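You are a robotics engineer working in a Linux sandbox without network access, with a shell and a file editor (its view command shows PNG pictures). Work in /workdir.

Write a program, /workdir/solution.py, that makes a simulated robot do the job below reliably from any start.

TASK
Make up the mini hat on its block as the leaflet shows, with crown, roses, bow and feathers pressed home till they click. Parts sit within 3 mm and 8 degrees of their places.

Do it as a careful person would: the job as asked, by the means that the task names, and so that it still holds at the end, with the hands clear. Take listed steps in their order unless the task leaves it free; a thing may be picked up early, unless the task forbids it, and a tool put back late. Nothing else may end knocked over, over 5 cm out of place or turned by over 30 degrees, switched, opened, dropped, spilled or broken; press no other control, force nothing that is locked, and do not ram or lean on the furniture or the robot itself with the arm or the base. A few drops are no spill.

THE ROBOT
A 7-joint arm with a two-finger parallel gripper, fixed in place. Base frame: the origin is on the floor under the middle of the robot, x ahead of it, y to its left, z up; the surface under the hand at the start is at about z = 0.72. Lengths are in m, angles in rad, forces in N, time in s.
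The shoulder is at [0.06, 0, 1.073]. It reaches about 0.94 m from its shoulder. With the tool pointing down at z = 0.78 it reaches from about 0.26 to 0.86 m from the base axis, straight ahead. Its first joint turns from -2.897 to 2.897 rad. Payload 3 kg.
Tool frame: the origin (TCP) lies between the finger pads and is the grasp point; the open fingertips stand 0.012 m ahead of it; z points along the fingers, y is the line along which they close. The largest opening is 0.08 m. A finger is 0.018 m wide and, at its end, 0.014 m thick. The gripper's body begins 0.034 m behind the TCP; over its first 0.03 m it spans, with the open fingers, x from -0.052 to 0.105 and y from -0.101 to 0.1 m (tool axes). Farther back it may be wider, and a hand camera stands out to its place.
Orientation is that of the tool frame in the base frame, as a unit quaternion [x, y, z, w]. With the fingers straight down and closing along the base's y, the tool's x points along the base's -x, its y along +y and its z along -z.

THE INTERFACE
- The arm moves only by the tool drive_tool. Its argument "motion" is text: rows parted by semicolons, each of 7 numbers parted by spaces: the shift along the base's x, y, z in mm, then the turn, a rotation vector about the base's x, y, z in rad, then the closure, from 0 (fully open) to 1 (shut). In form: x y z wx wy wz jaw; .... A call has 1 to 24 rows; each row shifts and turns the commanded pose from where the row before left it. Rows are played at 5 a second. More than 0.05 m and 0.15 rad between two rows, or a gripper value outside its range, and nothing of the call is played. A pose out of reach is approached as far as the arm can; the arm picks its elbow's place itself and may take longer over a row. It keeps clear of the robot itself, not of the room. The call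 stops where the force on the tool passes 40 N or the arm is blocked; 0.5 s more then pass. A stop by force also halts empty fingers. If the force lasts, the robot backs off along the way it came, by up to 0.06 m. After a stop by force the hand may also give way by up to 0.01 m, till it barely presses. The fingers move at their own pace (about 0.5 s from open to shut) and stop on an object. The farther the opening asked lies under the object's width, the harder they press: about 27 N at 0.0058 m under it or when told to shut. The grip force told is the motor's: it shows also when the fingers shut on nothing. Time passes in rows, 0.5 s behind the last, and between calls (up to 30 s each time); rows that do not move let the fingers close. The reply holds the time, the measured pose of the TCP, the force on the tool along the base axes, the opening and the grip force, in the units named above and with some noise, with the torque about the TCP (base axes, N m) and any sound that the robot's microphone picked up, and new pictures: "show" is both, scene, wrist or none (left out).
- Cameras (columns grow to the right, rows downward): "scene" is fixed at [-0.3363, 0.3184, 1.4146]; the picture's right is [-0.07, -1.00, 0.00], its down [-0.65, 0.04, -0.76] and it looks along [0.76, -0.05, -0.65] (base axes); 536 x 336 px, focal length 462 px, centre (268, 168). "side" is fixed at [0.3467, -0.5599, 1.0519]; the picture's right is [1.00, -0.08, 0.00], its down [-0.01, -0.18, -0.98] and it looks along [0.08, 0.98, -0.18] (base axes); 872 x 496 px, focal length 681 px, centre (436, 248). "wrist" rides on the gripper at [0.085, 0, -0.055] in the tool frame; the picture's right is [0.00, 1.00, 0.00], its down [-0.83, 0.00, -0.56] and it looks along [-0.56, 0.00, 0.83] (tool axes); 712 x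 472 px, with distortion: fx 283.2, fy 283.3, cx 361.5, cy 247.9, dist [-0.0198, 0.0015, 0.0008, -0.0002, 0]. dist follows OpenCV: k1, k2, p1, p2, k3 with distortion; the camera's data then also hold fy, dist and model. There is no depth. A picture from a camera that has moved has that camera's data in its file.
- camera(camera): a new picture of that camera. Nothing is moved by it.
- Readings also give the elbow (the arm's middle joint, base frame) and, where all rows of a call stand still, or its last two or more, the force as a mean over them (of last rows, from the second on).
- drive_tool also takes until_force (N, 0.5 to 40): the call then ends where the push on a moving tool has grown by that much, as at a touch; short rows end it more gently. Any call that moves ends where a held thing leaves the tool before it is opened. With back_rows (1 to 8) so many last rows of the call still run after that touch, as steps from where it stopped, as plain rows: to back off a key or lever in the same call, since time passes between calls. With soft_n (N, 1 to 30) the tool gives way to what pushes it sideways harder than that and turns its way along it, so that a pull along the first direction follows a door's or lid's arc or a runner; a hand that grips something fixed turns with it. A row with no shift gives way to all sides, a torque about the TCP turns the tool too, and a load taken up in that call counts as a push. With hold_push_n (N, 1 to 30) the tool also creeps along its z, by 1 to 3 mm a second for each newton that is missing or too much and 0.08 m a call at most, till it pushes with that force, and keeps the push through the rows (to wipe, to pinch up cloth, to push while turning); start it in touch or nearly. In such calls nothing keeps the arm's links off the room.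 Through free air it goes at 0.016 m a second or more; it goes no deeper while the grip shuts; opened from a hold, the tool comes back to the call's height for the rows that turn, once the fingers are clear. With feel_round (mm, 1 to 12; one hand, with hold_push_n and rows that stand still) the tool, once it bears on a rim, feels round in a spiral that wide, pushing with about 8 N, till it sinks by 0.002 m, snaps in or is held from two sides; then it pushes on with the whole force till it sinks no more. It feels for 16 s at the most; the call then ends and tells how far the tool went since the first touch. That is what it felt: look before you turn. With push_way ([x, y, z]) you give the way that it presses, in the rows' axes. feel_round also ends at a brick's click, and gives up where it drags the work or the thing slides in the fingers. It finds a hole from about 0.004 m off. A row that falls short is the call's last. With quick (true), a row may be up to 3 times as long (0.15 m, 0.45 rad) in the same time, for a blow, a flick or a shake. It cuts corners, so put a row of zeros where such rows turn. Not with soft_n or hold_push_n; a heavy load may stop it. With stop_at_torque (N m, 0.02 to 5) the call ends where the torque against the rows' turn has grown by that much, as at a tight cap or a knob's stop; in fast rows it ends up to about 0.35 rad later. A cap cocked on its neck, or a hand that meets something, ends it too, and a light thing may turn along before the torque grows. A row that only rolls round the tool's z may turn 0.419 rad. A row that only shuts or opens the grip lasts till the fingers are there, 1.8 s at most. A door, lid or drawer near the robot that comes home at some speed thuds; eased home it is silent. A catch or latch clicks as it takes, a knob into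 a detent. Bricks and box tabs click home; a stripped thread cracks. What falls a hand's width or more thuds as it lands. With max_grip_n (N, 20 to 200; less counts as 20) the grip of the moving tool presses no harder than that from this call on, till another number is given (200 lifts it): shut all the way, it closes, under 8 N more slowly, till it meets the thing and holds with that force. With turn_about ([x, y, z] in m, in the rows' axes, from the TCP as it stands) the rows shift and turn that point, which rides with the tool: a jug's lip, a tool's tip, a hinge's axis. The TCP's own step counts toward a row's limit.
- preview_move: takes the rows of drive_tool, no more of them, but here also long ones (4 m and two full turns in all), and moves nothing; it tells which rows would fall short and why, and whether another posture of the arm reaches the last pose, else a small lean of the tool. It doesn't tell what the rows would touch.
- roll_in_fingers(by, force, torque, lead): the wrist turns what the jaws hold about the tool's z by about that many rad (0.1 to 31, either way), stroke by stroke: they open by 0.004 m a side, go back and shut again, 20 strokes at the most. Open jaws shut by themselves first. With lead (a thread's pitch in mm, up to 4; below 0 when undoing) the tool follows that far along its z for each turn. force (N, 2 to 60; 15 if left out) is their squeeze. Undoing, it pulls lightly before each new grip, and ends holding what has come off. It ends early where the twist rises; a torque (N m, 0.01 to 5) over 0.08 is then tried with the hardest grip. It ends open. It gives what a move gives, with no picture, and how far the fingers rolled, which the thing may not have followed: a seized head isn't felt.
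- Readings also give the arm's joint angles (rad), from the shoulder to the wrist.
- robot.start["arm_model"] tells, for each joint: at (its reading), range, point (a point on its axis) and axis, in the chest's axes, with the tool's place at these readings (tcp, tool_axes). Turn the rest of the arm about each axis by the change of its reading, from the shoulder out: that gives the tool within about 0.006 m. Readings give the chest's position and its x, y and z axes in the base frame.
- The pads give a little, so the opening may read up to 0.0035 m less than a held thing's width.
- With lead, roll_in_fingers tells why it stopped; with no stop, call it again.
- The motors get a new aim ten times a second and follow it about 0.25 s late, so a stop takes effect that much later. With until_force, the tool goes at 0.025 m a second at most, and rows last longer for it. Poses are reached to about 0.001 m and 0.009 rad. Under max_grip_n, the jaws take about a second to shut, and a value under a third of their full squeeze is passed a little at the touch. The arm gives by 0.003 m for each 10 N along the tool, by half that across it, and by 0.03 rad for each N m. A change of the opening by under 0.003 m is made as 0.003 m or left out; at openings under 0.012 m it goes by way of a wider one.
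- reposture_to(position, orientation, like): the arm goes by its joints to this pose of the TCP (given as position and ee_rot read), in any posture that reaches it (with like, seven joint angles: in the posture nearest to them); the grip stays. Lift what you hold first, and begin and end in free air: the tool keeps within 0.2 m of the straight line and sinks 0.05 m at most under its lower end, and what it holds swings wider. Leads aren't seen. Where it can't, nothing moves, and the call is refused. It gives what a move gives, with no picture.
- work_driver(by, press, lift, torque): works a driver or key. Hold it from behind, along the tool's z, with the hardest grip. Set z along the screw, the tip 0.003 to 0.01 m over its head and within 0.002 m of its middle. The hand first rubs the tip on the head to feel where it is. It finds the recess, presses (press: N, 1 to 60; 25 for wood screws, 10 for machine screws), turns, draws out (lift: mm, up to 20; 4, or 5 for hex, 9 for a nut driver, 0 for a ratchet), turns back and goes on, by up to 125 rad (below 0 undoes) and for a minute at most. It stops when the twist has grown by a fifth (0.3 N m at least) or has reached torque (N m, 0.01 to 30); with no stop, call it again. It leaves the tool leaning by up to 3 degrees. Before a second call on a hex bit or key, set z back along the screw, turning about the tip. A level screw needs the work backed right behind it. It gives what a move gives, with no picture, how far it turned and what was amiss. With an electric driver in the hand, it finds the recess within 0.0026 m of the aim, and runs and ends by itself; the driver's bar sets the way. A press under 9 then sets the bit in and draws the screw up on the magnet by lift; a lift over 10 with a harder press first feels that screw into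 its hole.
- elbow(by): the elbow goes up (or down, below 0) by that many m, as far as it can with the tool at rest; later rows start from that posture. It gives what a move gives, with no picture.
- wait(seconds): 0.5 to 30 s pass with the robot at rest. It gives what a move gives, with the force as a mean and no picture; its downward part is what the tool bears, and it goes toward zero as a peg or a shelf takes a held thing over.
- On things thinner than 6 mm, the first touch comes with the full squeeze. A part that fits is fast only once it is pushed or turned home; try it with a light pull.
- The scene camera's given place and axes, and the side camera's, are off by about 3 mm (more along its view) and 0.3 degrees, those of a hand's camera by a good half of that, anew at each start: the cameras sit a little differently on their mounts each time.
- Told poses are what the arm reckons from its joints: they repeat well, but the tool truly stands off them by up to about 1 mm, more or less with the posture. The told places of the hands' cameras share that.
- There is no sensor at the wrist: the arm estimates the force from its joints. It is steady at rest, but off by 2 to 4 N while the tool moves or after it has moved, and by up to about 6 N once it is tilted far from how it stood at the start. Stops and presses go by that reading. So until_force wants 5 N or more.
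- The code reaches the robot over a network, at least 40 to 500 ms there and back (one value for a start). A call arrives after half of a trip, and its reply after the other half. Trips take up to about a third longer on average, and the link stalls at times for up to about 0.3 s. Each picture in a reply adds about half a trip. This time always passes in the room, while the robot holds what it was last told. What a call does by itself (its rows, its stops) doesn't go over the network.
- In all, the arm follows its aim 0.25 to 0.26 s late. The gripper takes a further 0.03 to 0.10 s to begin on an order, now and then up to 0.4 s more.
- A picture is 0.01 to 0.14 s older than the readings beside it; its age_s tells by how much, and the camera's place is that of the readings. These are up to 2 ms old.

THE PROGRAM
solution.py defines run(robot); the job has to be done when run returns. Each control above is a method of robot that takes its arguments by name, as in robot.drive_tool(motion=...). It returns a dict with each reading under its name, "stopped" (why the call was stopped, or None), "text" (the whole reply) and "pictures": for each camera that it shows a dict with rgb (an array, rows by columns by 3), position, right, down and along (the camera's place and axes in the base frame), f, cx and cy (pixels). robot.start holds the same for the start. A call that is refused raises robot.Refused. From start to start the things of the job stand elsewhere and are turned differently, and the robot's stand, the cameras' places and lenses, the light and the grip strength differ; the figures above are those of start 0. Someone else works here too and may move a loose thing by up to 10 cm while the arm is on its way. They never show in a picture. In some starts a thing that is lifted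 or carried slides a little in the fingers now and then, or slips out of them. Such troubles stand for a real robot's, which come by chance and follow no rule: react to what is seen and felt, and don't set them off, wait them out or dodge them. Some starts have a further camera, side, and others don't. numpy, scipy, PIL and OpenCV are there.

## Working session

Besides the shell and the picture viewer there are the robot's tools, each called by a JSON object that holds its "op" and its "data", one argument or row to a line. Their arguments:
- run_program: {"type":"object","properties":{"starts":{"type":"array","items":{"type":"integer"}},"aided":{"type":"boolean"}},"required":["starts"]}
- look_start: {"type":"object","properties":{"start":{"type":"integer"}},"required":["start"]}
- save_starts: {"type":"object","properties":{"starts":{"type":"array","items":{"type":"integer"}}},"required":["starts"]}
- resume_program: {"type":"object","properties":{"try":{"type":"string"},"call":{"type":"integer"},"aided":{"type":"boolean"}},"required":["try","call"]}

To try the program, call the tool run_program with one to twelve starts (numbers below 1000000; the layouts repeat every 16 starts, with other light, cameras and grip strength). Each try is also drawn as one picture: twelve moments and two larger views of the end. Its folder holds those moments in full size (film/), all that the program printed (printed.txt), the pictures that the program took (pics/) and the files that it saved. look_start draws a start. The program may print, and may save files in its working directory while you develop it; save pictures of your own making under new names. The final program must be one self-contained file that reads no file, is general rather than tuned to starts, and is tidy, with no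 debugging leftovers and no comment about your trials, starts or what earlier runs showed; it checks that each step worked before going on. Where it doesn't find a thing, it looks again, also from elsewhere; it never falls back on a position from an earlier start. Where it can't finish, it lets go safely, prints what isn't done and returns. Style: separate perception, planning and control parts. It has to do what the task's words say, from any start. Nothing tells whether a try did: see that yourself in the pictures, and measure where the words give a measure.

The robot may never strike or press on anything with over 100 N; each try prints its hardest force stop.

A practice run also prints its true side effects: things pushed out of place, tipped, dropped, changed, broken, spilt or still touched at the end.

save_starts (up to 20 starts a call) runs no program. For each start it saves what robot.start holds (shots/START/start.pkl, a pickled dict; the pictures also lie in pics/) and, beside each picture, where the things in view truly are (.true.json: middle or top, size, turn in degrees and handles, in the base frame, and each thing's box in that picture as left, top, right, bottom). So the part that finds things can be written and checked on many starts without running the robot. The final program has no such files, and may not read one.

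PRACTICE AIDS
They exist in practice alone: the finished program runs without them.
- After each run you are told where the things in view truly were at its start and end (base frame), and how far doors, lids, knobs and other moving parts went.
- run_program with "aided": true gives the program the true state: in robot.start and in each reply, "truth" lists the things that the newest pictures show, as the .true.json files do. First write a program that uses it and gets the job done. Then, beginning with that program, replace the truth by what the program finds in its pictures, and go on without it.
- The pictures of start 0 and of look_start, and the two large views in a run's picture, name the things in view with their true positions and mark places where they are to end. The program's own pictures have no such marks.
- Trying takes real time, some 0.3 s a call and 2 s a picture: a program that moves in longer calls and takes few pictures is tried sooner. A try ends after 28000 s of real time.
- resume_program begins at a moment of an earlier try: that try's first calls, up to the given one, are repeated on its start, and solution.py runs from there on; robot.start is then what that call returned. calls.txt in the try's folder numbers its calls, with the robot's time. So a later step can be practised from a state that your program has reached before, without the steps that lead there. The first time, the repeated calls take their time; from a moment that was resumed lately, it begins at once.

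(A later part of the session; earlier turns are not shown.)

```bash
cd /workdir && cat src/70_job.py
```

```text
# ======================================================================================
# The job
# ======================================================================================

ORDER = [BRIM, CROWN, BAND, *ROSES, BOW, *FEATHERS, PIN]


class Job:
    def __init__(self, robot):
        self.arm, self.world = Arm(robot), World()
        scene = robot.start['pictures']['scene']
        self.middle = scene['position'] + scene['along'] * (TABLE_Z - scene['position'][2]) / scene['along'][2]
        self.held = None        # the part in the fingers
        self.handle = None
        self.in_hand = None     # its pose in the tool frame
        self.origin = None      # where it was taken from
        self.banned = []        # tool poses that didn't work
        self.leeway = 0.0       # grows while there seems to be no room for the hand

    def work(self):
        self.survey()
        if pin_gets_shut_in(self.world):
            self.attempt(self.stage, PIN)
        for part in ORDER:
            self.attempt(self.mount, part)
        self.withdraw()

    def attempt(self, step, part):
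        """Repeats a step, from wherever the part has got to, till it has worked."""
        self.leeway = 0.0
        for _ in range(9):
            try:
                self.free_hand()
                return step(part)
            except Trouble as trouble:
                print(f'{part.name}: {trouble}')
        raise Hopeless(f'gave up on the {part.name}')

    def stand_down(self):
        """Leaves things safe when the job can't be finished."""
        with suppress(Trouble, self.arm.robot.Refused):
            if self.arm.holds:
                self.set_down(self.origin)
        with suppress(Trouble, self.arm.robot.Refused):
            if self.held:
                self.release()
            self.withdraw()

    # ---- Moving about ----

    def space(self, part=None):
        return Space(self.world, part or self.held, self.banned, self.leeway)

    def travel(self, goal, gap=None):
        """Goes up, across and down; on the way across the fingers go to the gap."""
        boxes = [hand_boxes(self.arm.gap), hand_boxes(gap or self.arm.gap)]
        if self.held:
            boxes += [bounds(apply(self.in_hand, piece.corners)) for piece in self.held.pieces]
        up, over = self.space().route(self.arm.tool, goal, np.vstack(boxes))
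        if not near(self.arm.tool, up, 2 * MM, np.inf):
            self.arm.move(up, 0.03)
        if gap:
            self.arm.set_gap(gap)
        self.arm.move(over, 0.03 if self.held else 0.045)
        if not near(over, goal, MM, np.inf):
            self.arm.move(goal, 0.02)

    def rise(self, height):
        self.arm.move(shifted(self.arm.tool, UP * height), 0.015)

    def withdraw(self):
        """Goes up clear of things, as far as the arm can."""
        with suppress(Trouble):
            self.rise(np.clip(SURVEY_Z - self.arm.tool[2, 3], 0, 0.1))

    def straighten(self):
        if abs(self.arm.elbow_drift()) > 0.3:
            self.withdraw()
            self.arm.straighten()

    # ---- Looking ----

    def survey(self):
        """Looks the table over from two arcs, and closely at the rack and at doubtful finds."""
        arm, world, views = self.arm, self.world, []
        arm.move(shifted(arm.tool, UP * max(0.0, SURVEY_Z - arm.tool[2, 3])))
        for tool in survey_stations(self.middle, arm.tool):
            self.straighten()
            if arm.reaches([tool]):
                arm.move(tool, 0.045)
                views.append(arm.view())
        world.map_table(views, self.middle)
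        if RACK in world.poses:
            close_views = self.look_round(apply(world.poses[RACK], RACK.middle), 4)
            world.confirm(RACK, close_views)
            views += close_views
        world.add_small_parts(views, self.middle)
        for part in list(world.hunches):
            if not self.look_for(part, [world.hunches.pop(part)], 2):
                world.poses.pop(part, None)
        for part in (CROWN, BAND, PIN):
            if part not in world.poses:
                self.look_for(part, blind_spots(world, views), 2)

    def look_round(self, target, count, part=None):
        views = []
        self.straighten()
        for tool in self.space(part).viewpoints(target):
            if len(views) < count and self.arm.reaches([tool]):
                with suppress(Trouble):
                    self.travel(tool)
                    views.append(self.arm.view())
        return views

    def look_for(self, part, places, count):
        """Looks at one place after the other, and straight at a doubtful find, till the part is found."""
        def found_at(place):
            views = self.look_round(place, count, part)
            return bool(views) and self.world.find_again(part, views, place)

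        hunches = self.world.hunches
        for place in places:
            hunches.pop(part, None)
            if found_at(place) or part in hunches and found_at(hunches.pop(part)):
                return True
        return False

    def find(self, part):
        """Looks for a part that isn't where it was thought to be, from more and more places."""
        poses = self.world.poses
        places = [apply(poses[thing], thing.middle) for thing in (part, RACK, BLOCK) if thing in poses]
        if self.look_for(part, [np.minimum(place, (1, 1, TABLE_Z + 0.05)) for place in places], 3):
            return
        self.survey()
        if part not in self.world.poses and not self.look_for(part, search_places(self.middle), 2):
            raise Hopeless(f'the {part.name} is nowhere to be seen')

    # ---- Handling ----

    def plan(self, part, goals, seating):
        """The best transfer that the arm can follow; None if there is none."""
        self.straighten()
        for _ in range(12):
            transfer = best_transfer(part, self.world.poses[part], goals, self.space(part), seating)
            if transfer is None:
                return None
            grasp, release = self.world.poses[part] @ transfer.grip, transfer.goal @ transfer.grip
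            way = [shifted(tool, UP * rise) for tool in (grasp, release) for rise in (0.1, 0, 0.1)]
            if self.arm.reaches(way):
                return transfer
            self.banned.append(release if self.arm.reaches(way[:3]) else grasp)
        return None

    def take(self, part, transfer):
        """Picks a part up; False if a close look shows that it lies elsewhere than was planned for."""
        arm, world, handle = self.arm, self.world, transfer.handle
        planned = world.poses[part]
        self.travel(shifted(planned @ transfer.grip, UP * HOVER), open_gap(handle))
        if not world.confirm(part, [arm.view()]):
            self.find(part)
            if not near(planned, world.poses[part], 3 * MM, 8 * DEG):
                return False
            self.travel(shifted(planned @ transfer.grip, UP * HOVER), open_gap(handle))
        grasp = world.poses[part] @ transfer.grip
        if not near(planned, world.poses[part], 8 * MM, 12 * DEG) or np.isinf(self.space(part).cost(grasp, open_gap(handle))):
            return False
        arm.move(shifted(grasp, UP * (HOVER - 0.01)))
        touched = arm.lower(shifted(grasp, UP * 4 * MM), 7, 4 * MM) or arm.lower(grasp, 7, MM)
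        if touched and not near(arm.tool, grasp, 2.5 * MM, np.inf):
            self.banned.append(grasp)
            self.rise(HOVER)
            raise Trouble('the fingers met something on the way down')
        self.held, self.handle, self.origin = part, handle, world.poses[part]
        self.in_hand = inverse(arm.tool) @ self.origin
        self.in_hand[1, 3] -= apply(self.in_hand, handle.middle)[1]
        if not arm.close(handle.width):
            raise Trouble('the fingers missed it')
        if part in TRIMMINGS and not arm.draw_up(0.01):
            self.banned.append(grasp)
            arm.lower(grasp, 7)
            raise Trouble('its stem is jammed')
        arm.move(shifted(grasp, UP * 0.03), 0.015)
        if self.check_hold(arm.view()) > 7 * MM:
            raise Trouble('it has slid in the fingers')
        return True

    def check_hold(self, view):
        """Sights the held part; gives how far it has slid."""
        before, self.in_hand = self.in_hand, held_pose(self.held, self.in_hand, self.handle, view)
        self.world.poses[self.held] = view.tool @ self.in_hand
        return np.linalg.norm(apply(self.in_hand - before, self.handle.middle))

    def release(self):
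        arm, part, tool = self.arm, self.held, self.arm.tool
        self.world.poses[part], self.held = tool @ self.in_hand, None
        arm.open(max(open_gap(self.handle) if part is CROWN else release_gap(self.handle), arm.gap + 4 * MM))
        if part is CROWN and abs((inverse(tool) @ arm.tool)[1, 3]) > 2 * MM:
            # The hand is drawn aside: a pad clings, and is stripped off downward.
            arm.lower(shifted(arm.tool, -UP * 0.011), 30)
        if part in FEATHERS and tilt_of(self.world.poses[part]) < 45 * DEG and not self.handle.seats:
            arm.move(arm.tool @ pose((0, 0, -0.016)), 8 * MM)   # out from under the vane
        self.rise(HOVER)

    def set_down(self, goal):
        arm, part, hole = self.arm, self.held, self.world.hole_at(goal)
        if not near(arm.tool, goal @ inverse(self.in_hand), 3 * MM, 5 * DEG):
            self.travel(shifted(goal @ inverse(self.in_hand), UP * 0.025))
            if hole is not None and part in TRIMMINGS:
                self.check_hold(arm.view())
                at_mouth = shifted(goal, UP * (hole[2] + part.lead - goal[2, 3]))
                goal = shifted(goal, self.find_hole(at_mouth @ inverse(self.in_hand), feel=True))
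            arm.lower(goal @ inverse(self.in_hand), 6, 3 * MM)
        self.release()

    def free_hand(self):
        """After a trouble: what the hand still holds goes back to where it came from, and is looked for afresh."""
        part = self.held
        if self.arm.holds:
            self.set_down(self.origin)
        elif part:
            self.release()
        if part:
            self.find(part)

    def drag_out(self, feather):
        """Drags a fallen feather that the fingers can't get round into the open, if there is a way."""
        for tool, shift in islice(self.space(feather).drags(feather), 10):
            if self.arm.reaches([shifted(tool, UP * 0.1), tool, shifted(tool, shift)]):
                self.travel(shifted(tool, UP * 0.02), MM)
                self.arm.lower(shifted(tool, -UP * 4 * MM), 5, 1.5 * MM)
                self.arm.drag(shift)
                self.world.poses[feather] = shifted(self.world.poses[feather], shift)
                return self.rise(HOVER)

    def stage(self, part):
        """Lays a part down where it can be taken up the right way for its seat."""
        for _ in range(4):
            if part not in self.world.poses:
                self.find(part)
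            transfer = (self.plan(part, hole_goals(part, self.world), False)
                        or self.plan(part, staging_goals(part, self.world, self.banned), False))
            if transfer is None:
                self.banned.clear()
                if part in FEATHERS and tilt_of(self.world.poses[part]) > 85 * DEG:
                    self.drag_out(part)
                self.leeway += 2.5 * MM
                self.find(part)
                raise Trouble('the hand has no way to take it')
            if self.take(part, transfer):
                self.set_down(transfer.goal)
                if part in TRIMMINGS or not self.world.confirm(part, [self.arm.view()]):
                    self.find(part)
                return
        raise Trouble('it keeps turning up elsewhere')

    def mount(self, part):
        for _ in range(6):
            for thing in (seat_of(part)[0], part):
                if thing not in self.world.poses:
                    self.find(thing)
            transfer = self.plan(part, seat_goals(part, self.world), True)
            if transfer is None:
                self.stage(part)
            elif self.take(part, transfer):
                self.put_on(part)
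                self.release()
                return self.check_seat(part)
        raise Trouble('it keeps turning up elsewhere')

    def check_seat(self, part):
        world = self.world
        if world.confirm_seated(part, [self.arm.view()]):
            return
        if world.confirm_seated(part, self.look_round(apply(world.poses[part], part.middle), 3, part)):
            return
        if not self.arm.clicked:
            raise Trouble('it does not sit in its place')
        world.seated.append(part)

    def put_on(self, part):
        """Brings the held part home, with a fresh look after each miss."""
        for _ in range(1 if part is PIN else 3):    # a pin that has missed may have turned in the fingers
            seat = self.line_up(part)
            try:
                return self.insert(part, seat @ inverse(self.in_hand))
            except Missed as miss:
                print(f'{part.name}: {miss}')
                self.rise(max(0.0, (seat - self.arm.tool @ self.in_hand)[2, 3] + part.lead + 0.016))
        raise Trouble('it does not go home')

    def line_up(self, part):
        """Brings the held part over its seat and sights both; gives the pose that the part is to reach."""
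        base = seat_of(part)[0]
        for _ in range(4):
            goal, _ = best_goal(self.space(), self.handle, inverse(self.in_hand), seat_goals(part, self.world))
            if goal is None:
                raise Trouble('it cannot reach its seat as it is held')
            seat, tool = inverse(self.world.poses[base]) @ goal, goal @ inverse(self.in_hand)
            peek = -38 * MM * unit(tool[:3, 0] * (1, 1, 0)) * (part is BRIM)
            self.travel(shifted(tool, UP * (part.lead + 0.016) + peek))
            view = self.arm.view()
            self.check_hold(view)
            if not self.world.confirm(base, [view]):
                self.set_down(self.origin)
                self.find(base)
                raise Trouble('the hat has been moved')
            goal = self.world.poses[base] @ seat
            if near(goal @ inverse(self.in_hand), tool, 4 * MM, 5 * DEG):
                return goal
        raise Trouble('it keeps sliding in the fingers')

    def insert(self, part, home):
        """Lowers the held part into or onto its seat, and presses it till it clicks if it is to."""
        def short_by(height):
            return not arm.clicked and arm.tool[2, 3] > home[2, 3] + height

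        arm = self.arm
        arm.clicked = False
        if part is PIN or part in TRIMMINGS:
            home = shifted(home, self.find_hole(shifted(home, UP * (part.lead - part.drop))))
        else:
            arm.move(shifted(home, UP * (part.lead + 6 * MM)))
        for force in (7,) if part is PIN else (7, 9, 12):
            if short_by(0 if force == 7 else 2.5 * MM):
                arm.lower(shifted(home, -UP * MM), force, 3 * MM)
        if short_by(2.5 * MM) and part is not PIN:
            arm.work_in(15)
        for force in (8, 15, 22, 30):
            if part.clicks and not arm.clicked:
                arm.lower(shifted(arm.tool, -UP * (4 + 0.4 * force) * MM), force)
        if part.clicks and not arm.clicked:
            raise Missed('it did not click')
        if short_by(part.lead / 2):
            raise Missed('it sticks half way')

    def find_hole(self, mouth, feel=False):
        """Probes about a tool pose that should have the tip at a hole's mouth; gives the shift at which it has."""
        arm, misses = self.arm, []
        for count in range(12):
            tool = shifted(mouth, next_probe(mouth, misses))
            arm.lower(shifted(tool, UP * ((arm.tool - tool)[2, 3] - (4 if misses else 10) * MM)), 5, 4 * MM)
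            arm.lower(shifted(tool, -UP * 6.5 * MM), 5, 1.5 * MM)
            if feel and count % 4 == 1 and (arm.tool - mouth)[2, 3] > -4 * MM:
                arm.work_in(8)
            shift = (arm.tool - mouth)[:3, 3]
            if arm.clicked or shift[2] < -4 * MM:
                return shift * (1, 1, 0)
            misses.append(shift)
            self.rise(8 * MM)
        raise Missed('its tip did not find the hole')


def run(robot):
    job = Job(robot)
    try:
        job.work()
        print('The hat is made up.')
    except (Trouble, Hopeless, robot.Refused) as trouble:
        job.stand_down()
        print(f'Stopped: {trouble}. Not done:', ', '.join(part.name for part in ORDER if part not in job.world.seated))
```

```bash
cd /workdir && cat src/00_head.py src/10_models.py
```

```text
"""Makes up the mini hat on its block, in the order of the leaflet.

Sections: poses and part models, perception, planning, control, the job.
Lengths are in m, angles in rad, poses are 4x4 matrices in the base frame.
"""
import copy
from contextlib import suppress
from dataclasses import dataclass, field
from itertools import islice, product

import cv2
import numpy as np
from scipy.ndimage import gaussian_filter1d, minimum_filter1d
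from scipy.spatial import ConvexHull, cKDTree
from scipy.spatial.transform import Rotation

MM = 0.001
DEG = np.pi / 180
TABLE_Z = 0.72
UP = np.array([0.0, 0.0, 1.0])
SHOULDER = np.array([0.06, 0.0, 1.073])
FINGERS_DOWN = np.diag([-1.0, 1.0, -1.0])


class Trouble(Exception):
    """A step did not work out."""


class Missed(Trouble):
    """The held part has not gone into its place."""


class Hopeless(Exception):
    """Trying again would not help."""


# ======================================================================================
# Poses
# ======================================================================================

def turn(vector):
    return Rotation.from_rotvec(vector).as_matrix()


def rotvec(matrix):
    return Rotation.from_matrix(matrix).as_rotvec()


def pose(position=(0, 0, 0), axes=None):
    result = np.eye(4)
    result[:3, 3] = position
    if axes is not None:
        result[:3, :3] = axes
    return result


def upright(position, yaw=0.0):
    return pose(position, turn(UP * yaw))


def inverse(frame):
    return pose(-frame[:3, 3] @ frame[:3, :3], frame[:3, :3].T)


def apply(frame, points):
    return np.asarray(points) @ frame[:3, :3].T + frame[:3, 3]


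def shifted(frame, shift):
    return pose(frame[:3, 3] + shift, frame[:3, :3])


def unit(vector):
    return vector / np.maximum(np.linalg.norm(vector, axis=-1, keepdims=True), 1e-12)


def heading(angle):
    return np.array([np.cos(angle), np.sin(angle), 0.0])


def wrap(angle, low=-np.pi):
    return (angle - low) % (2 * np.pi) + low


def swing(start, end):
    """Rotation vector of the shortest turn from one direction to another."""
    normal = np.cross(start, end)
    return unit(normal) * np.arctan2(np.linalg.norm(normal), start @ end)


def near(frame, other, distance, angle):
    return (np.linalg.norm((frame - other)[:3, 3]) < distance
            and np.linalg.norm(rotvec(frame[:3, :3] @ other[:3, :3].T)) < angle)


def yaw_of(frame):
    axes = turn(swing(frame[:3, 2], UP)) @ frame[:3, :3]
    return np.arctan2(axes[1, 0], axes[0, 0])


def tilt_of(frame):
    return np.arccos(np.clip(frame[2, 2], -1, 1))


def bearing(point):
    """Direction from the shoulder to a point, seen from above."""
    return np.arctan2(point[1] - SHOULDER[1], point[0] - SHOULDER[0])


def tool_axes(yaw, lean=(0, 0, 0)):
    """Fingers down, turned by yaw about the vertical, then leaned by a rotation vector."""
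    return turn(lean) @ turn(UP * yaw) @ FINGERS_DOWN


def tool_angles(tool):
    """Inverse of tool_axes; the yaw is unwrapped to the range that the last joint covers."""
    lean = swing(-UP, tool[:3, 2])
    axes = turn(-lean) @ tool[:3, :3] @ FINGERS_DOWN
    outward = bearing(tool[:3, 3])
    return outward + wrap(np.arctan2(axes[1, 0], axes[0, 0]) - outward, -2.355), lean


def glide(start, end, step, turn_step=0.135):
    """Tool poses after start up to end: a straight line that turns the way the wrist can."""
    (yaw0, lean0), (yaw1, lean1) = tool_angles(start), tool_angles(end)
    shift = end[:3, 3] - start[:3, 3]
    angle = np.hypot(yaw1 - yaw0, np.linalg.norm(lean1 - lean0))
    count = int(max(1, np.ceil(np.linalg.norm(shift) / step), np.ceil(angle / turn_step)))
    return [pose(start[:3, 3] + shift * s, tool_axes(yaw0 + (yaw1 - yaw0) * s, lean0 + (lean1 - lean0) * s))
            for s in np.arange(1, count + 1) / count]


# ======================================================================================
# Shapes of the parts and of the hand (given in mm, kept in m)
# ======================================================================================

class Piece:
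    """A convex solid of one colour."""

    def __init__(self, colour, corners):
        self.colour = colour
        self.corners = np.array(corners, float) * MM
        self.hull = ConvexHull(self.corners)
        self.planes = np.unique(self.hull.equations.round(6), axis=0)
        self.middle = self.corners.mean(0)
        self.radius = np.linalg.norm(self.corners - self.middle, axis=1).max()

    def entry(self, eye, ends, grow=0.0):
        """Share of the way from eye to each end at which the ray enters; inf where it misses."""
        result = np.full(len(ends), np.inf)
        near = np.linalg.norm(np.cross(unit(ends - eye), self.middle - eye), axis=1) < self.radius + 2 * grow
        height = self.planes[:, :3] @ eye + self.planes[:, 3] - grow
        rate = (ends[near] - eye) @ self.planes[:, :3].T + 1e-15
        crossing = -height / rate
        enter = np.where(rate < 0, crossing, 0).max(1)
        result[near] = np.where(enter < np.where(rate > 0, crossing, np.inf).min(1), enter, np.inf)
        return result

    def core(self):
        """Points well inside."""
        return 0.6 * self.corners + 0.4 * self.middle

    def skin(self, spacing):
        """Points spread over the surface."""
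        faces = self.corners[self.hull.simplices]
        areas = np.linalg.norm(np.cross(faces[:, 1] - faces[:, 0], faces[:, 2] - faces[:, 0]), axis=1) / 2
        faces = np.repeat(faces, np.ceil(5 * areas / spacing ** 2).astype(int), axis=0)
        weights = np.random.default_rng(0).dirichlet((1, 1, 1), len(faces))
        return np.vstack([self.corners, np.einsum('ij,ijk->ik', weights, faces)])


@dataclass
class Handle:
    """A place where the fingers can close on a part."""
    middle: tuple
    width: float
    spins: range = range(0, 360, 15)    # the closing lines that it offers, in degrees from the part's y
    skew: int = 0       # for a part that lies on its side: degrees by which the closing line is off square to it
    slant: int = 0      # degrees by which the fingers had better be pitched
    cost: float = 0.0
    seats: bool = True  # False if it only serves to lay the part down another way

    def __post_init__(self):
        self.middle, self.width = np.array(self.middle) * MM, self.width * MM


@dataclass(eq=False)
class Part:
    name: str
    pieces: list
    rings: list = field(default_factory=list)   # circles on top faces: x, y, z, radius
    handles: list = field(default_factory=list)
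    rests: tuple = ((0, 0),)                    # ways of lying, the usual one first: leans about x and y in degrees
    period: float = 0.0                         # turn about z that leaves it unchanged; 0 if round
    lead: float = 0.0                           # how far it travels into or onto its seat
    drop: float = 0.0                           # how much of that it slides by its own weight
    clicks: bool = False

    def __post_init__(self):
        self.rests = [turn(np.array([*leans, 0]) * DEG) for leans in self.rests]
        self.corners = np.vstack([piece.corners for piece in self.pieces])
        self.middle = (self.corners.min(0) + self.corners.max(0)) / 2
        self.radius = np.linalg.norm(self.corners - self.middle, axis=1).max()
        spacing = 2.5 * MM if self.radius < 0.06 else 4 * MM
        self.skin = thinned(np.vstack([piece.skin(spacing) for piece in self.pieces]), spacing)


def thinned(points, spacing):
    """The first point of each cell of a grid."""
    return points[np.unique(np.floor(points / spacing), axis=0, return_index=True)[1]]


def circle(x, y, z, radius, count):
    angles = np.arange(count) * 2 * np.pi / count
    return np.c_[x + radius * np.cos(angles), y + radius * np.sin(angles), np.full(count, z)]


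def lathe(colour, profile, x=0.0, y=0.0):
    sides = int(np.clip(8 * np.sqrt(max(radius for radius, _ in profile)), 12, 72))
    return Piece(colour, np.vstack([circle(x, y, z, radius, sides) for radius, z in profile]))


def box(colour, xs, ys, zs):
    return Piece(colour, [(x, y, z) for x in xs for y in ys for z in zs])


def tube(colour, inner, outer, height, count=24):
    angles = np.arange(count + 1) * 2 * np.pi / count
    return [Piece(colour, [heading(a) * r + UP * z for a in ends for r in (inner, outer) for z in (0, height)])
            for ends in zip(angles, angles[1:])]


def stem():
    return lathe('green', [(1.2, -9), (1.8, -8), (1.8, 0)])


def make_rose(colour):
    bloom = lathe(colour, [(8.5, 3.5), (12.6, 7), (13.7, 14), (11.3, 16.8), (4.5, 19)])
    return Part(colour + ' rose', [bloom, lathe('green', [(4.5, 0), (5, 3.5)]), stem()],
                handles=[Handle((0, 0, 11), 27)],
                rests=((0, 0), (0, 52), (0, 90), (0, 105), (0, 180)), lead=9 * MM, clicks=True)


def make_bow():
    sections = [(4, 2.9, 4.8, 12.4), (14, 5.5, 2.5, 16.6), (16.6, 4, 4.1, 16.1)]
    wings = [Piece('blue', [(side * x, y, z) for x, half, *zs in sections for y in (-half, half) for z in zs])
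             for side in (-1, 1)]
    knot = lathe('blue', [(4, 0), (5.6, 3), (5.6, 13), (4, 16.3)])
    by_the_wings = [Handle((0, y, 10), 33, (90, 270), cost=1, seats=False) for y in (-2, 2)]
    return Part('bow', [knot, *wings, stem()], handles=[Handle((0, 0, 9), 12, (0, 180)), *by_the_wings],
                rests=((0, 0), (0, 38), (90, 0), (0, 90), (105, 0), (0, 180)), period=np.pi, lead=9 * MM, clicks=True)


def make_feather(name):
    blades = [[(-2.5, 16), (2.2, 16), (-6.5, 30), (6.5, 30), (-8.2, 48), (13.6, 48)],
              [(-8.2, 48), (13.6, 48), (-6.3, 64), (20, 64), (0.7, 73), (22.8, 73), (8.7, 78), (21, 78), (16.5, 79.3)]]
    vane = [Piece('vane', [(x, y, z) for x, z in blade for y in (-0.2, 0.2)]) for blade in blades]
    ferrule = lathe('brass', [(5.5, 0), (5.5, 11.5), (5.2, 14.3), (3, 16.2)])
    by_the_vane = [Handle((3, 0, 52), 3, (0, 180)), Handle((5, 0, 62), 3, (0, 180), cost=0.4)]
    by_the_ferrule = [Handle((0, y, 11), 11, (90, 270) if y else range(0, 360, 15), cost=1 if y else 1.3, seats=False)
                      for y in (-2, 2, 0)]
    return Part(name, [ferrule, *vane, stem()], handles=by_the_vane + by_the_ferrule,
                rests=((94, 0), (-94, 0), (0, 77)), period=2 * np.pi, lead=9 * MM, clicks=True)


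SOCKETS = {name: heading(angle * DEG)[:2] * 52 for name, angle in (
    ('red rose', 195), ('pink rose', 245), ('yellow rose', 295), ('bow', 345),
    ('left feather', 145), ('right feather', 35))}
RACK_HOLES = [(x, y, 44) for x in (-30, 30) for y in (-90, -30, 30, 90)]

BLOCK = Part('block', [lathe('brown', [(62, 20.7), (62, 28)]), lathe('black', [(61.5, 0), (61.5, 8.4)]),
                       lathe('brown', [(17.5, 28), (17.5, 49), (12.5, 58)])], rings=[(0, 0, 58.1, 3.28)])
RACK = Part('rack', [box('wood', (-55, 55), (-115, 115), (0, 44))], period=np.pi)
BRIM = Part('brim', [lathe('straw', [(75.3, 3.4), (75.3, 3.6)]), lathe('any', [(80, 0), (80, 3.4)]),
                     lathe('straw', [(22, 3.5), (22, 15), (20.5, 18.4)]),
                     *[lathe('green', [(5.45, 3.5), (5.45, 14.3)], *at) for at in SOCKETS.values()]],
            rings=[(0, 0, 18.4, 18.1), *[(*at, 14.3, 2.37) for at in SOCKETS.values()]],
            handles=[Handle((0, 0, 11), 44),
                     *[Handle((*at, 11.5), 11, cost=1.5, seats=False) for at in SOCKETS.values()]],
            period=2 * np.pi, lead=30 * MM)
# Pads that are upright on the crown's thin wall can wedge in it, so it is held aslant.
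CROWN = Part('crown', [lathe('straw', [(25.5, 0), (25.5, 42.2), (22.2, 46)])],
             rings=[(0, 0, 46.1, 4.5), (0, 0, 46.1, 2.0)], handles=[Handle((0, 0, 31), 51, slant=18)],
             rests=((0, 0), (0, 90), (0, 180)), lead=26.5 * MM, clicks=True)
BAND = Part('band', tube('purple', 26.65, 29.3, 13.3), handles=[Handle((0, 0, 7), 58.5)], lead=45 * MM)
PIN = Part('pin', [lathe('pearl', [(4, -10), (6.3, -6), (7.5, -1), (7.3, 2.5), (5.8, 6.5), (3.5, 9), (1, 10)]),
                   lathe('steel', [(0.6, -45), (1.25, -44), (1.25, -10)])],
           handles=[Handle((0, 0, 0), 15 + abs(skew) / 80, range(0, 360, 6), skew, cost=(skew / 40) ** 2, seats=not skew)
                    for skew in (0, 20, -20, 38, -38, 52, -52, 63, -63, 72, -72, 79, -79)],
           rests=((0, 81.5),), lead=35 * MM, drop=5 * MM)
ROSES = [make_rose(colour) for colour in ('red', 'pink', 'yellow')]
BOW = make_bow()
FEATHERS = [make_feather(name) for name in ('left feather', 'right feather')]
TRIMMINGS = [*ROSES, BOW, *FEATHERS]


def seat_of(part):
    """The thing that a part goes on, and the part's pose there."""
    if part is BRIM:
        return BLOCK, pose(UP * 28 * MM)
    if part is PIN:
        return CROWN, pose(UP * 56 * MM)
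    if part in TRIMMINGS:
        return BRIM, pose(np.array([*SOCKETS[part.name], 14.3]) * MM)
    return BRIM, pose(UP * (3.5 if part is CROWN else 4) * MM)


def finger_boxes(gap):
    """Lowest and highest corners of the boxes round both fingers, in tool axes."""
    inner = gap / 2 / MM
    right = [((-9.5, inner, -8), (9.5, inner + 15.5, 12.5)), ((-11, inner + 1, -34), (11, inner + 27, -8))]
    left = [((low[0], -high[1], low[2]), (high[0], -low[1], high[2])) for low, high in right]
    return np.array(right + left) * MM


BODY_BOXES = np.array([((-22, -102, -60), (22, 102, -34)), ((-29, -104, -130), (29, 104, -60)),
                       ((-52, -22, -100), (-22, 22, -47)), ((22, -17, -110), (108, 17, -48)),
                       ((-60, -60, -290), (60, 60, -110))]) * MM
```

```bash
cd /workdir && cat src/50_plan.py src/60_control.py
```

```text
# ======================================================================================
# Planning
# ======================================================================================

HOVER = 0.05    # height over a grasp at which the hand stops to look
REACH = 0.718   # from the shoulder to the wrist
SURVEY_Z = 1.06


def survey_stations(middle, start):
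    """Tool poses on two arcs about the shoulder: out looking down, and back looking outward."""
    angles = bearing(middle) + np.linspace(-39, 39, 7) * DEG
    if bearing(start[:3, 3]) > bearing(middle):
        angles = angles[::-1]
    return [pose(SHOULDER * (1, 1, 0) + heading(angle) * radius + UP * SURVEY_Z,
                 tool_axes(angle, heading(angle - np.pi / 2) * lean * DEG))
            for radius, lean, arc in ((0.45, 0, angles), (0.52, 28, angles[::-1])) for angle in arc]


def search_places(middle):
    """Places all over the work area, the nearest to its middle first."""
    places = [SHOULDER * (1, 1, 0) + heading(bearing(middle) + angle * DEG) * radius + UP * TABLE_Z
              for radius, step in ((0.36, 30), (0.56, 22), (0.76, 15)) for angle in np.arange(-45, 46, step)]
    return sorted(places, key=lambda place: np.linalg.norm(place - middle))


def blind_spots(world, views):
    """Places on the table beside the known things, those first that the views have shown worst."""
    things, ticks = world.others(None), np.arange(-1, 1, 0.01)
    grid = np.stack(np.meshgrid(ticks, ticks, TABLE_Z + 7 * MM), -1)[:, :, 0]
    shown = sum(sample(view.uncovered(things), view.project(grid))
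                / np.linalg.norm(grid - view.camera[:3, 3], axis=-1) ** 2 for view in views)
    beside, clear = (cKDTree(points[:, :2]).query(grid[..., :2], distance_upper_bound=0.1)[0]
                     for points in (world.skins(), np.vstack([world.skins(), world.clutter])))
    chosen = (clear > 0.014) & (beside < 0.06) & (np.linalg.norm(grid[..., :2], axis=-1) > 0.25)
    return spaced(grid[chosen][np.argsort(shown[chosen])], 0.1, 5)


def spaced(places, distance, count):
    """The first few places that lie well apart."""
    kept = []
    for place in places:
        if len(kept) < count and all(np.linalg.norm(place - other) > distance for other in kept):
            kept.append(place)
    return kept


def next_probe(tool, misses):
    """The level shift of the tool that is likeliest to bring a tip over its hole, after those that missed."""
    ahead = unit(tool[:3, 0] * (1, 1, 0))
    along, across = np.meshgrid(*[np.arange(-24, 25) * 0.25] * 2)
    shifts = (along[..., None] * ahead + across[..., None] * np.cross(UP, ahead)) * MM
    chance = (1 + (along / 2.2) ** 2 + (across / 1.5) ** 2) ** -3     # the camera judges worst along its view
    for miss in misses:
        chance *= 1 - 0.9 * np.exp(-(np.linalg.norm((shifts - miss)[..., :2], axis=-1) / (1.3 * MM)) ** 4)
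    return shifts.reshape(-1, 3)[np.argmax(cv2.GaussianBlur(chance, (0, 0), 3))]


def seat_goals(part, world):
    """The poses in which a part may be let go at its seat, each with a cost."""
    seat = shifted(world.seat(part), UP * part.drop)
    if part is BRIM:
        # The brim is turned so that the hand can later lean in from the roses' side with the pin.
        yaws = bearing(seat[:3, 3]) + np.arange(-75, 106, 15) * DEG
        costs = strain(np.array([pose(seat[:3, 3] + UP * 0.1, tool_axes(yaw) @ turn((0, -45 * DEG, 0))) for yaw in yaws]))
        costs = np.minimum(costs - costs.min(), 5)
        return [(upright(seat[:3, 3], yaw - np.pi / 2), cost) for yaw, cost in zip(yaws, costs)]
    spins = np.arange(0, 2 * np.pi - 1e-6, part.period or 15 * DEG)
    return [(seat @ upright((0, 0, 0), spin), 0.7 * (part in ROSES and spin > 0)) for spin in spins]


def strain(tools):
    """How awkward each tool pose is for the arm; inf where it is beyond reach."""
    along = tools[..., :3, 2]
    wrist = tools[..., :3, 3] - 0.207 * along - SHOULDER
    wrist = wrist - 0.088 * unit(wrist - np.sum(wrist * along, -1, keepdims=True) * along)
    stretch, outward = np.linalg.norm(wrist, axis=-1), np.arctan2(wrist[..., 1], wrist[..., 0])
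    slope = (np.arccos(np.clip((stretch ** 2 + 0.0476) / (0.786 * stretch), -1, 1))
             - np.arcsin(wrist[..., 2] / stretch) + 12 * DEG)
    bend = np.arctan2(-along[..., 2], along[..., 0] * np.cos(outward) + along[..., 1] * np.sin(outward)) - slope
    yaw = np.arctan2(-tools[..., 1, 0] - tools[..., 0, 1], tools[..., 1, 1] - tools[..., 0, 0])
    roll = np.abs(wrap(yaw - outward - 0.75))
    tilt = np.arccos(np.clip(-along[..., 2], -1, 1))
    cost = (2 * np.exp((np.minimum(stretch, REACH) - REACH) / 0.015) + 2 * np.exp((0.25 - stretch) / 0.03)
            + 0.5 * (roll / 2.6) ** 6 + (np.minimum(bend + 5 * DEG, 0) / (25 * DEG)) ** 2 + tilt / (30 * DEG))
    return np.where((stretch < REACH) & (stretch > 0.25) & (roll < 2.7) & (tilt < 55 * DEG), cost, np.inf)


def hand_boxes(gap):
    return np.vstack([finger_boxes(gap), BODY_BOXES])


def bounds(points):
    return np.array([[points.min(0), points.max(0)]])


def box_distances(boxes, points):
    """Distance of each point from each box."""
    outside = np.maximum(np.maximum(boxes[:, None, 0] - points, points - boxes[:, None, 1]), 0)
    return np.sqrt(np.einsum('ijk,ijk->ij', outside, outside))


def heights_over_table(boxes, tools):
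    """Height of each box's lowest corner, for each tool pose."""
    upward = tools[..., None, 2, :3]
    return tools[..., None, 2, 3] + np.minimum(boxes[:, 0] * upward, boxes[:, 1] * upward).sum(-1) - TABLE_Z


def tightness(clearances):
    """Cost of the clearances of the hand's boxes; the body wants more room than the fingers."""
    room = np.array([1.5] * 4 + [5] * len(BODY_BOXES)) * MM
    cost = np.sum(0.8 * np.exp(-np.maximum(clearances, 0) / room), -1)
    return np.where(np.all(clearances > 0.3 * room, -1), cost, np.inf)


class Space:
    """The room that the hand has while it handles one part."""

    def __init__(self, world, part=None, banned=(), leeway=0.0):
        self.world, self.banned, self.costs = world, banned, {}
        self.leeway = leeway    # by how much things may be lower than they are taken to be; a touch will tell
        tall = thinned(world.clutter[world.clutter[:, 2] > TABLE_Z + 0.23], 0.02)
        walls = [tall + UP * rise for rise in np.arange(0.04, 0.4, 0.04)]
        known = world.skins(part)
        self.points = np.vstack([known, world.clutter, *walls])
        self.margins = np.where(np.arange(len(self.points)) < len(known), 0, 3 * MM)

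    def clearances(self, tool, boxes):
        """Distance from each box to the nearest obstacle other than the table, up to 3 cm."""
        lowest = heights_over_table(boxes, tool).min() + TABLE_Z
        local = apply(inverse(tool), self.points)
        near = ((self.points[:, 2] > lowest - 0.03) & np.all(local > boxes[:, 0].min(0) - 0.03, 1)
                & np.all(local < boxes[:, 1].max(0) + 0.03, 1))
        return (box_distances(boxes, local[near]) - self.margins[near]).min(1, initial=0.03)

    def cost(self, tool, gap):
        """Cost of coming straight down to a pose."""
        if any(near(tool, banned, 0.02, 12 * DEG) for banned in self.banned):
            return np.inf
        key = ((tool.round(4) + 0.0).tobytes(), gap)
        if key not in self.costs:
            boxes = hand_boxes(gap)
            clearances = self.clearances(shifted(tool, UP * self.leeway), boxes)
            for rise in np.arange(self.leeway + 0.01, HOVER + MM, 0.01):
                if np.isfinite(tightness(clearances)) and clearances.min() < 0.025:
                    clearances = np.minimum(clearances, self.clearances(shifted(tool, UP * rise), boxes))
            self.costs[key] = float(tightness(clearances))
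        return self.costs[key]

    def route(self, start, end, boxes):
        """Corners of the lowest clear way from start to end: up, across and down."""
        def clearance(corners):
            tools = np.array([corners[0], *glide(*corners, 0.025, 0.2)])
            if np.isinf(strain(tools[[0, -1]])).any() and corners[0][2, 3] > lowest:
                return -1.0
            return min(min(self.clearances(tool, boxes).min(), heights_over_table(boxes, tool).min()) for tool in tools)

        lowest, tried = max(start[2, 3], end[2, 3]), []
        for height in lowest + np.arange(0, 0.25, 0.02):
            corners = [shifted(tool, UP * (height - tool[2, 3])) for tool in (start, end)]
            tried.append((clearance(corners), corners))
            if tried[-1][0] > 0.02:
                break
        room, corners = max(tried, key=lambda entry: entry[0])
        if room < 2 * MM:
            raise Trouble('no clear way for the hand')
        return corners

    def hides(self, target, tool):
        """Whether something stands between a point and the camera."""
        way, offsets = (tool @ CAMERA_MOUNT)[:3, 3] - target, self.points - target
        shares = np.clip(offsets @ way / (way @ way), 0, 1)
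        return np.linalg.norm(offsets - np.outer(shares, way), axis=1).min() < 8 * MM

    def viewpoints(self, target):
        """Tool poses that aim the camera at a point, one for each side that it can come from; clear views first."""
        outward, tools = bearing(target), []
        farthest = max(np.linalg.norm((target - SHOULDER)[:2]), 0.6)
        for side in (0, 70, -70, 180, 35, -35, 125):
            for lean, ahead, distance in ((0, 0.07, 0.17), (0, 0, 0.19), (25, 0.03, 0.2), (25, 0.03, 0.28), (35, 0, 0.36)):
                axes = tool_axes(outward + side * DEG, heading(outward - np.pi / 2) * lean * DEG)
                tool = pose(target + axes @ (ahead, 0, -distance), axes)
                if (np.isfinite(strain(tool)) and np.linalg.norm((tool[:3, 3] - SHOULDER)[:2]) <= farthest + MM
                        and tool[2, 3] > TABLE_Z + 0.16 and self.clearances(tool, hand_boxes(0.08)).min() > 0.02):
                    tools.append(tool)
                    break
        return sorted(tools, key=lambda tool: self.hides(target, tool))

    def openness(self, places):
        """How good places on the table are for the hand to work at."""
        sides = ConvexHull(np.array(self.world.on_table)[:, :2]).equations
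        beyond = np.maximum((places @ sides[:, :2].T + sides[:, 2]).max(-1), 0)
        room = cKDTree(self.points[:, :2]).query(places)[0]
        return np.minimum(room, 0.12) - 0.15 * np.abs(np.linalg.norm(places - SHOULDER[:2], axis=1) - 0.54) - 10 * beyond

    def free_spots(self, radius):
        """Places on the table with room round them, the best first."""
        table = np.array(self.world.on_table)[:, :2]
        grid = np.stack(np.meshgrid(*(np.arange(low, high, 0.01) for low, high in zip(table.min(0), table.max(0)))), -1)
        grid = grid[cKDTree(self.points[:, :2]).query(grid)[0] > radius]
        return spaced(grid[np.argsort(-self.openness(grid))], 0.06, 3)

    def drags(self, feather):
        """Ways to drag a lying feather into the open by its vane, the best first: a tool pose and a shift."""
        def room(shift):
            return min(beside.query((skin + shift)[:, :2])[0].min(), 4 * MM)

        frame = self.world.poses[feather]
        skin, ferrule = apply(frame, feather.skin), apply(frame, feather.pieces[0].middle)
        beside = cKDTree(self.points[abs(self.points[:, 2] - ferrule[2] - 4 * MM) < 8 * MM, :2])
        tools = [tool for spot in ((3, 0, 45), (8, 0, 62)) for tool in fingertip_poses(apply(frame, np.array(spot) * MM))]
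        tools = sorted((tool for tool in tools if np.isfinite(open_cost(tool, 0.0) + self.cost(tool, 0.0))), key=strain)
        shifts = np.array([heading(angle * DEG) * length for angle in range(0, 360, 15) for length in (0.03, 0.06, 0.09)])
        gains = self.openness((ferrule + shifts)[:, :2]) - self.openness(ferrule[None, :2])
        for shift in shifts[np.argsort(-gains)][:np.sum(gains > 0)]:
            steps = np.outer(np.linspace(0, 1, 7)[1:], shift)
            if min(map(room, steps)) > room(0.0) - MM:
                for tool in tools:
                    if all(np.isfinite(self.cost(shifted(tool, step), 0.0)) for step in steps):
                        yield tool, shift


def fingertip_poses(point):
    """Tool poses that set the lowest place of the shut fingertips on a point."""
    outward = bearing(point)
    for lean in (0, 15, 25):
        for yaw in range(-100, 181, 20):
            axes = tool_axes(outward + yaw * DEG, heading(outward - np.pi / 2) * lean * DEG)
            lowest = np.array([*np.clip(-10 * axes[2, :2], -1, 1) * (8, 12), 11]) * MM
            yield pose(point - axes @ lowest, axes)


@dataclass
class Transfer:
    """A way to take a part up and to bring it to a goal."""
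    handle: Handle
    grip: np.ndarray    # the tool in the part's frame
    goal: np.ndarray
    cost: float


def open_gap(handle):
    """With a skew grip the fingers start wide, and turn the part's shaft aside as they shut."""
    return min(max(handle.width + 14 * MM, 26 * MM * np.tan(abs(handle.skew) * DEG)), 0.08)


def release_gap(handle):
    return max(handle.width + 6 * MM, 14 * MM)


def grips_of(handle):
    """Tool poses in the part's frame that close on a handle, and their costs."""
    if handle.skew:
        square, rolls, pitches = FINGERS_DOWN @ turn((0, -82 * DEG, 0)), (handle.skew, handle.skew + 180), range(2, 47, 2)
    else:
        square, rolls = FINGERS_DOWN, (0,)
        pitches = (6, 12, 18, 25, 31, 37, 45, 57, 64, 70, 76, 82, 90, 100, 110, 135, 155, 168, 180)
    spin, roll, pitch, aside, deep = (values.ravel() for values in np.meshgrid(
        handle.spins, rolls, [0, *pitches, *-np.array(pitches)], (0, -4.5, 4.5), (0, 2, 4, 6, 8)))
    grips = np.tile(np.eye(4), (len(spin), 1, 1))
    grips[:, :3, :3] = (turn(np.outer(spin, UP * DEG)) @ square @ turn(np.outer(roll, UP * DEG))
                        @ turn(np.outer(-pitch, (0, DEG, 0))))
    grips[:, :3, 3] = handle.middle - np.einsum('ijk,ik->ij', grips[:, :3, :3], np.c_[aside, 0 * aside, deep] * MM)
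    return grips, handle.cost + 0.05 * deep + 0.08 * np.abs(aside) + 4 * (np.abs(pitch) < handle.slant)


def open_cost(tools, gap):
    """Cost of tool poses over the bare table."""
    return strain(tools) + tightness(heights_over_table(hand_boxes(gap), tools) + 0.7 * MM)


def best_goal(space, handle, grip, goals):
    """The cheapest of the goals for a part held with that grip, with its cost."""
    gap, best = release_gap(handle), (None, np.inf)
    tools = np.array([goal @ grip for goal, _ in goals])
    costs = np.array([cost for _, cost in goals]) + open_cost(tools, gap)
    for index in np.argsort(costs):
        if costs[index] < best[1]:
            best = min(best, (goals[index][0], costs[index] + space.cost(tools[index], gap)), key=lambda entry: entry[1])
    return best


def best_transfer(part, start, goals, space, seating):
    """The cheapest way to bring a part from start to one of the goals; None if there is none."""
    best = Transfer(None, None, None, np.inf)
    for handle in [handle for handle in part.handles if goals and (handle.seats or not seating)]:
        grips, costs = grips_of(handle)
        costs = costs + open_cost(start @ grips, open_gap(handle))
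        # To seat a part, the camera has to see the end that goes in first.
        usable = np.isfinite(costs) & ((grips[:, 2, 0] < 0.5) | (not seating))
        grips, costs = grips[usable], costs[usable]
        least = costs + np.min([cost + open_cost(goal @ grips, release_gap(handle)) for goal, cost in goals], axis=0)
        for index in np.argsort(least):
            grip, bound = grips[index], least[index] + 0.1
            if bound >= best.cost:
                break
            extra = tightness(box_distances(hand_boxes(open_gap(handle)), apply(inverse(grip), part.skin)).min(1))
            if bound + extra < best.cost:
                extra += space.cost(start @ grip, open_gap(handle))
            if bound + extra < best.cost:
                goal, cost = best_goal(space, handle, grip, goals)
                best = min(best, Transfer(handle, grip, goal, costs[index] + extra + cost), key=lambda way: way.cost)
    return best if np.isfinite(best.cost) else None


def with_hat_made(world):
    """The world as it will be when only the pin is left."""
    later = copy.copy(world)
    later.poses = dict(world.poses)
    for part in (BRIM, CROWN, BAND, *TRIMMINGS):
        if part not in world.seated:
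            goals = seat_goals(part, later)
            transfer = part is BRIM and part in world.poses and best_transfer(part, world.poses[part], goals, Space(later, part), True)
            later.poses[part] = transfer.goal if transfer else min(goals, key=lambda goal: goal[1])[0]
    return later


def pin_gets_shut_in(world):
    """Whether the pin is much easier to take now than it will be beside the finished hat."""
    if PIN not in world.poses or BLOCK not in world.poses:
        return False
    start = world.poses[PIN]
    now, later = (best_transfer(PIN, start, [(start, 0)], Space(state, PIN), False) for state in (world, with_hat_made(world)))
    return bool(now) and (not later or later.cost > now.cost + 1)


def hole_goals(part, world):
    """Poses in which a trimming may be let go so that it slides into a free hole of the rack."""
    holes = [hole for hole in world.free_holes(part) if not near(world.poses[part], pose(hole), 6 * MM, np.inf)]
    return [(upright(hole + UP * 4 * MM, yaw), 0.0) for hole in holes for yaw in np.arange(0, 360, 20) * DEG]


def staging_goals(part, world, banned):
    """Poses on the table from which a part can be brought on, a trimming to the rack and others to their seats."""
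    later = with_hat_made(world) if part is PIN else world
    space, holes, goals = Space(later, part, banned), hole_goals(part, world), []
    for spot in Space(world, part).free_spots(part.radius + 0.02):
        for rest in part.rests:
            yaws = yaws_of(part, rest, 30 * DEG)
            for yaw in yaws:
                start = resting(part, rest, yaw, spot)
                onward = best_transfer(part, start, holes or seat_goals(part, later), space, not holes)
                spins = np.arange(0, 360, 15 if len(yaws) == 1 else 360) * DEG
                cost = onward.cost if onward else 20 + 6 * tilt_of(start)     # at worst it gets into the open, less upturned
                goals += [(start @ upright((0, 0, 0), spin), cost) for spin in spins]
    return goals


# ======================================================================================
# Control
# ======================================================================================

class Arm:
    """Moves the hand. Each call starts from the measured pose, so that errors don't add up."""

    def __init__(self, robot):
        self.robot, self.reply = robot, robot.start
        self.lens = calibrate(robot.start['pictures']['wrist'], self.gap)
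        self.jaw = 0.0
        self.least_gap = 0.0    # under this gap the fingers have lost what they held
        self.clicked = False

    @property
    def tool(self):
        return pose(self.reply['position'], Rotation.from_quat(self.reply['ee_rot']).as_matrix())

    @property
    def gap(self):
        return self.reply['finger_gap']

    @property
    def holds(self):
        return self.least_gap > 0

    def motion(self, tools):
        rows = [(*(new - old)[:3, 3] / MM, *rotvec(new[:3, :3] @ old[:3, :3].T), self.jaw)
                for old, new in zip([self.tool, *tools], tools[:24])]
        return '; '.join(' '.join(f'{value:.5f}' for value in row) for row in rows)

    def play(self, tools, **options):
        """Drives through the poses; True if the call was stopped."""
        self.reply = self.robot.drive_tool(motion=self.motion(tools), **options)
        self.clicked |= 'snap' in str(self.reply.get('heard'))
        if self.gap < self.least_gap:
            self.least_gap = 0.0
            raise Trouble('it slipped out of the fingers')
        return bool(self.reply['stopped'])

    def reaches(self, corners):
        tools = [tool for leg in zip([self.tool, *corners], corners) for tool in glide(*leg, 0.3, 0.7)]
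        try:
            return 'would fall short' not in self.robot.preview_move(motion=self.motion(tools))
        except self.robot.Refused:
            return False

    def elbow_drift(self):
        """How far the elbow has swung off the line from shoulder to hand, as it does when the hand turns a lot."""
        return self.reply['joint angles'][2]

    def straighten(self):
        """Swings the elbow back in small steps, with the hand at rest."""
        with suppress(self.robot.Refused):
            for _ in range(5):
                back = np.clip(self.elbow_drift(), -0.5, 0.5)
                if abs(back) > 0.15:
                    like = np.array(self.reply['joint angles']) + (back, 0, -back, 0, 0, 0, 0)
                    self.reply = self.robot.reposture_to(position=list(self.reply['position']),
                                                         orientation=list(self.reply['ee_rot']), like=like.tolist())

    def move(self, goal, step=0.04):
        """Goes straight to a pose through free air."""
        for _ in range(4):
            if self.play(glide(self.tool, goal, step)):
                raise Trouble('the hand was stopped on its way')
            if near(self.tool, goal, 2 * MM, 1.5 * DEG):
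                return
        raise Trouble('a pose is out of reach')

    def lower(self, goal, force, step=2 * MM):
        """Goes over a pose and slowly down to it; True if it met that force on the way."""
        for _ in range(int((self.tool - goal)[2, 3] / (20 * step)) + 1):
            over = shifted(goal, UP * max((self.tool - goal)[2, 3] - step, 0))
            if self.play(glide(self.tool, over, 4 * MM) + glide(over, goal, step), until_force=force):
                return True
        return False

    def draw_up(self, height):
        """Goes slowly up; False if that takes force. A single stop may come from the friction of the joints."""
        goal = shifted(self.tool, UP * height)
        return any(not self.play(glide(self.tool, goal, 2 * MM), until_force=5) or near(self.tool, goal, height / 2, np.inf)
                   for _ in range(2))

    def work_in(self, force):
        """Circles under a light push till the held part slips into its place."""
        self.play([self.tool] * 3, hold_push_n=force, feel_round=4, push_way=[0, 0, -1])

    def drag(self, shift):
        """Slides what lies under the fingertips along, under a light push."""
        self.play(glide(self.tool, shifted(self.tool, shift), 4 * MM), hold_push_n=6, push_way=[0, 0, -1])

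    def set_gap(self, gap):
        """Takes effect with the next move."""
        self.jaw, self.least_gap = float(np.clip(1 - gap / 0.08, 0, 1)), 0.0

    def open(self, gap):
        self.set_gap(gap)
        self.play([self.tool] * 2)

    def close(self, width):
        """Shuts the fingers; True if they hold something of that width."""
        self.open(0.0)
        self.clicked = False
        if abs(self.gap - width) < 1.5 * MM + 0.15 * width:
            self.least_gap = 0.5 * self.gap
        return self.holds

    def view(self):
        self.play([self.tool], show='wrist')
        return View(self.reply['pictures']['wrist'], self.gap, self.lens)
```

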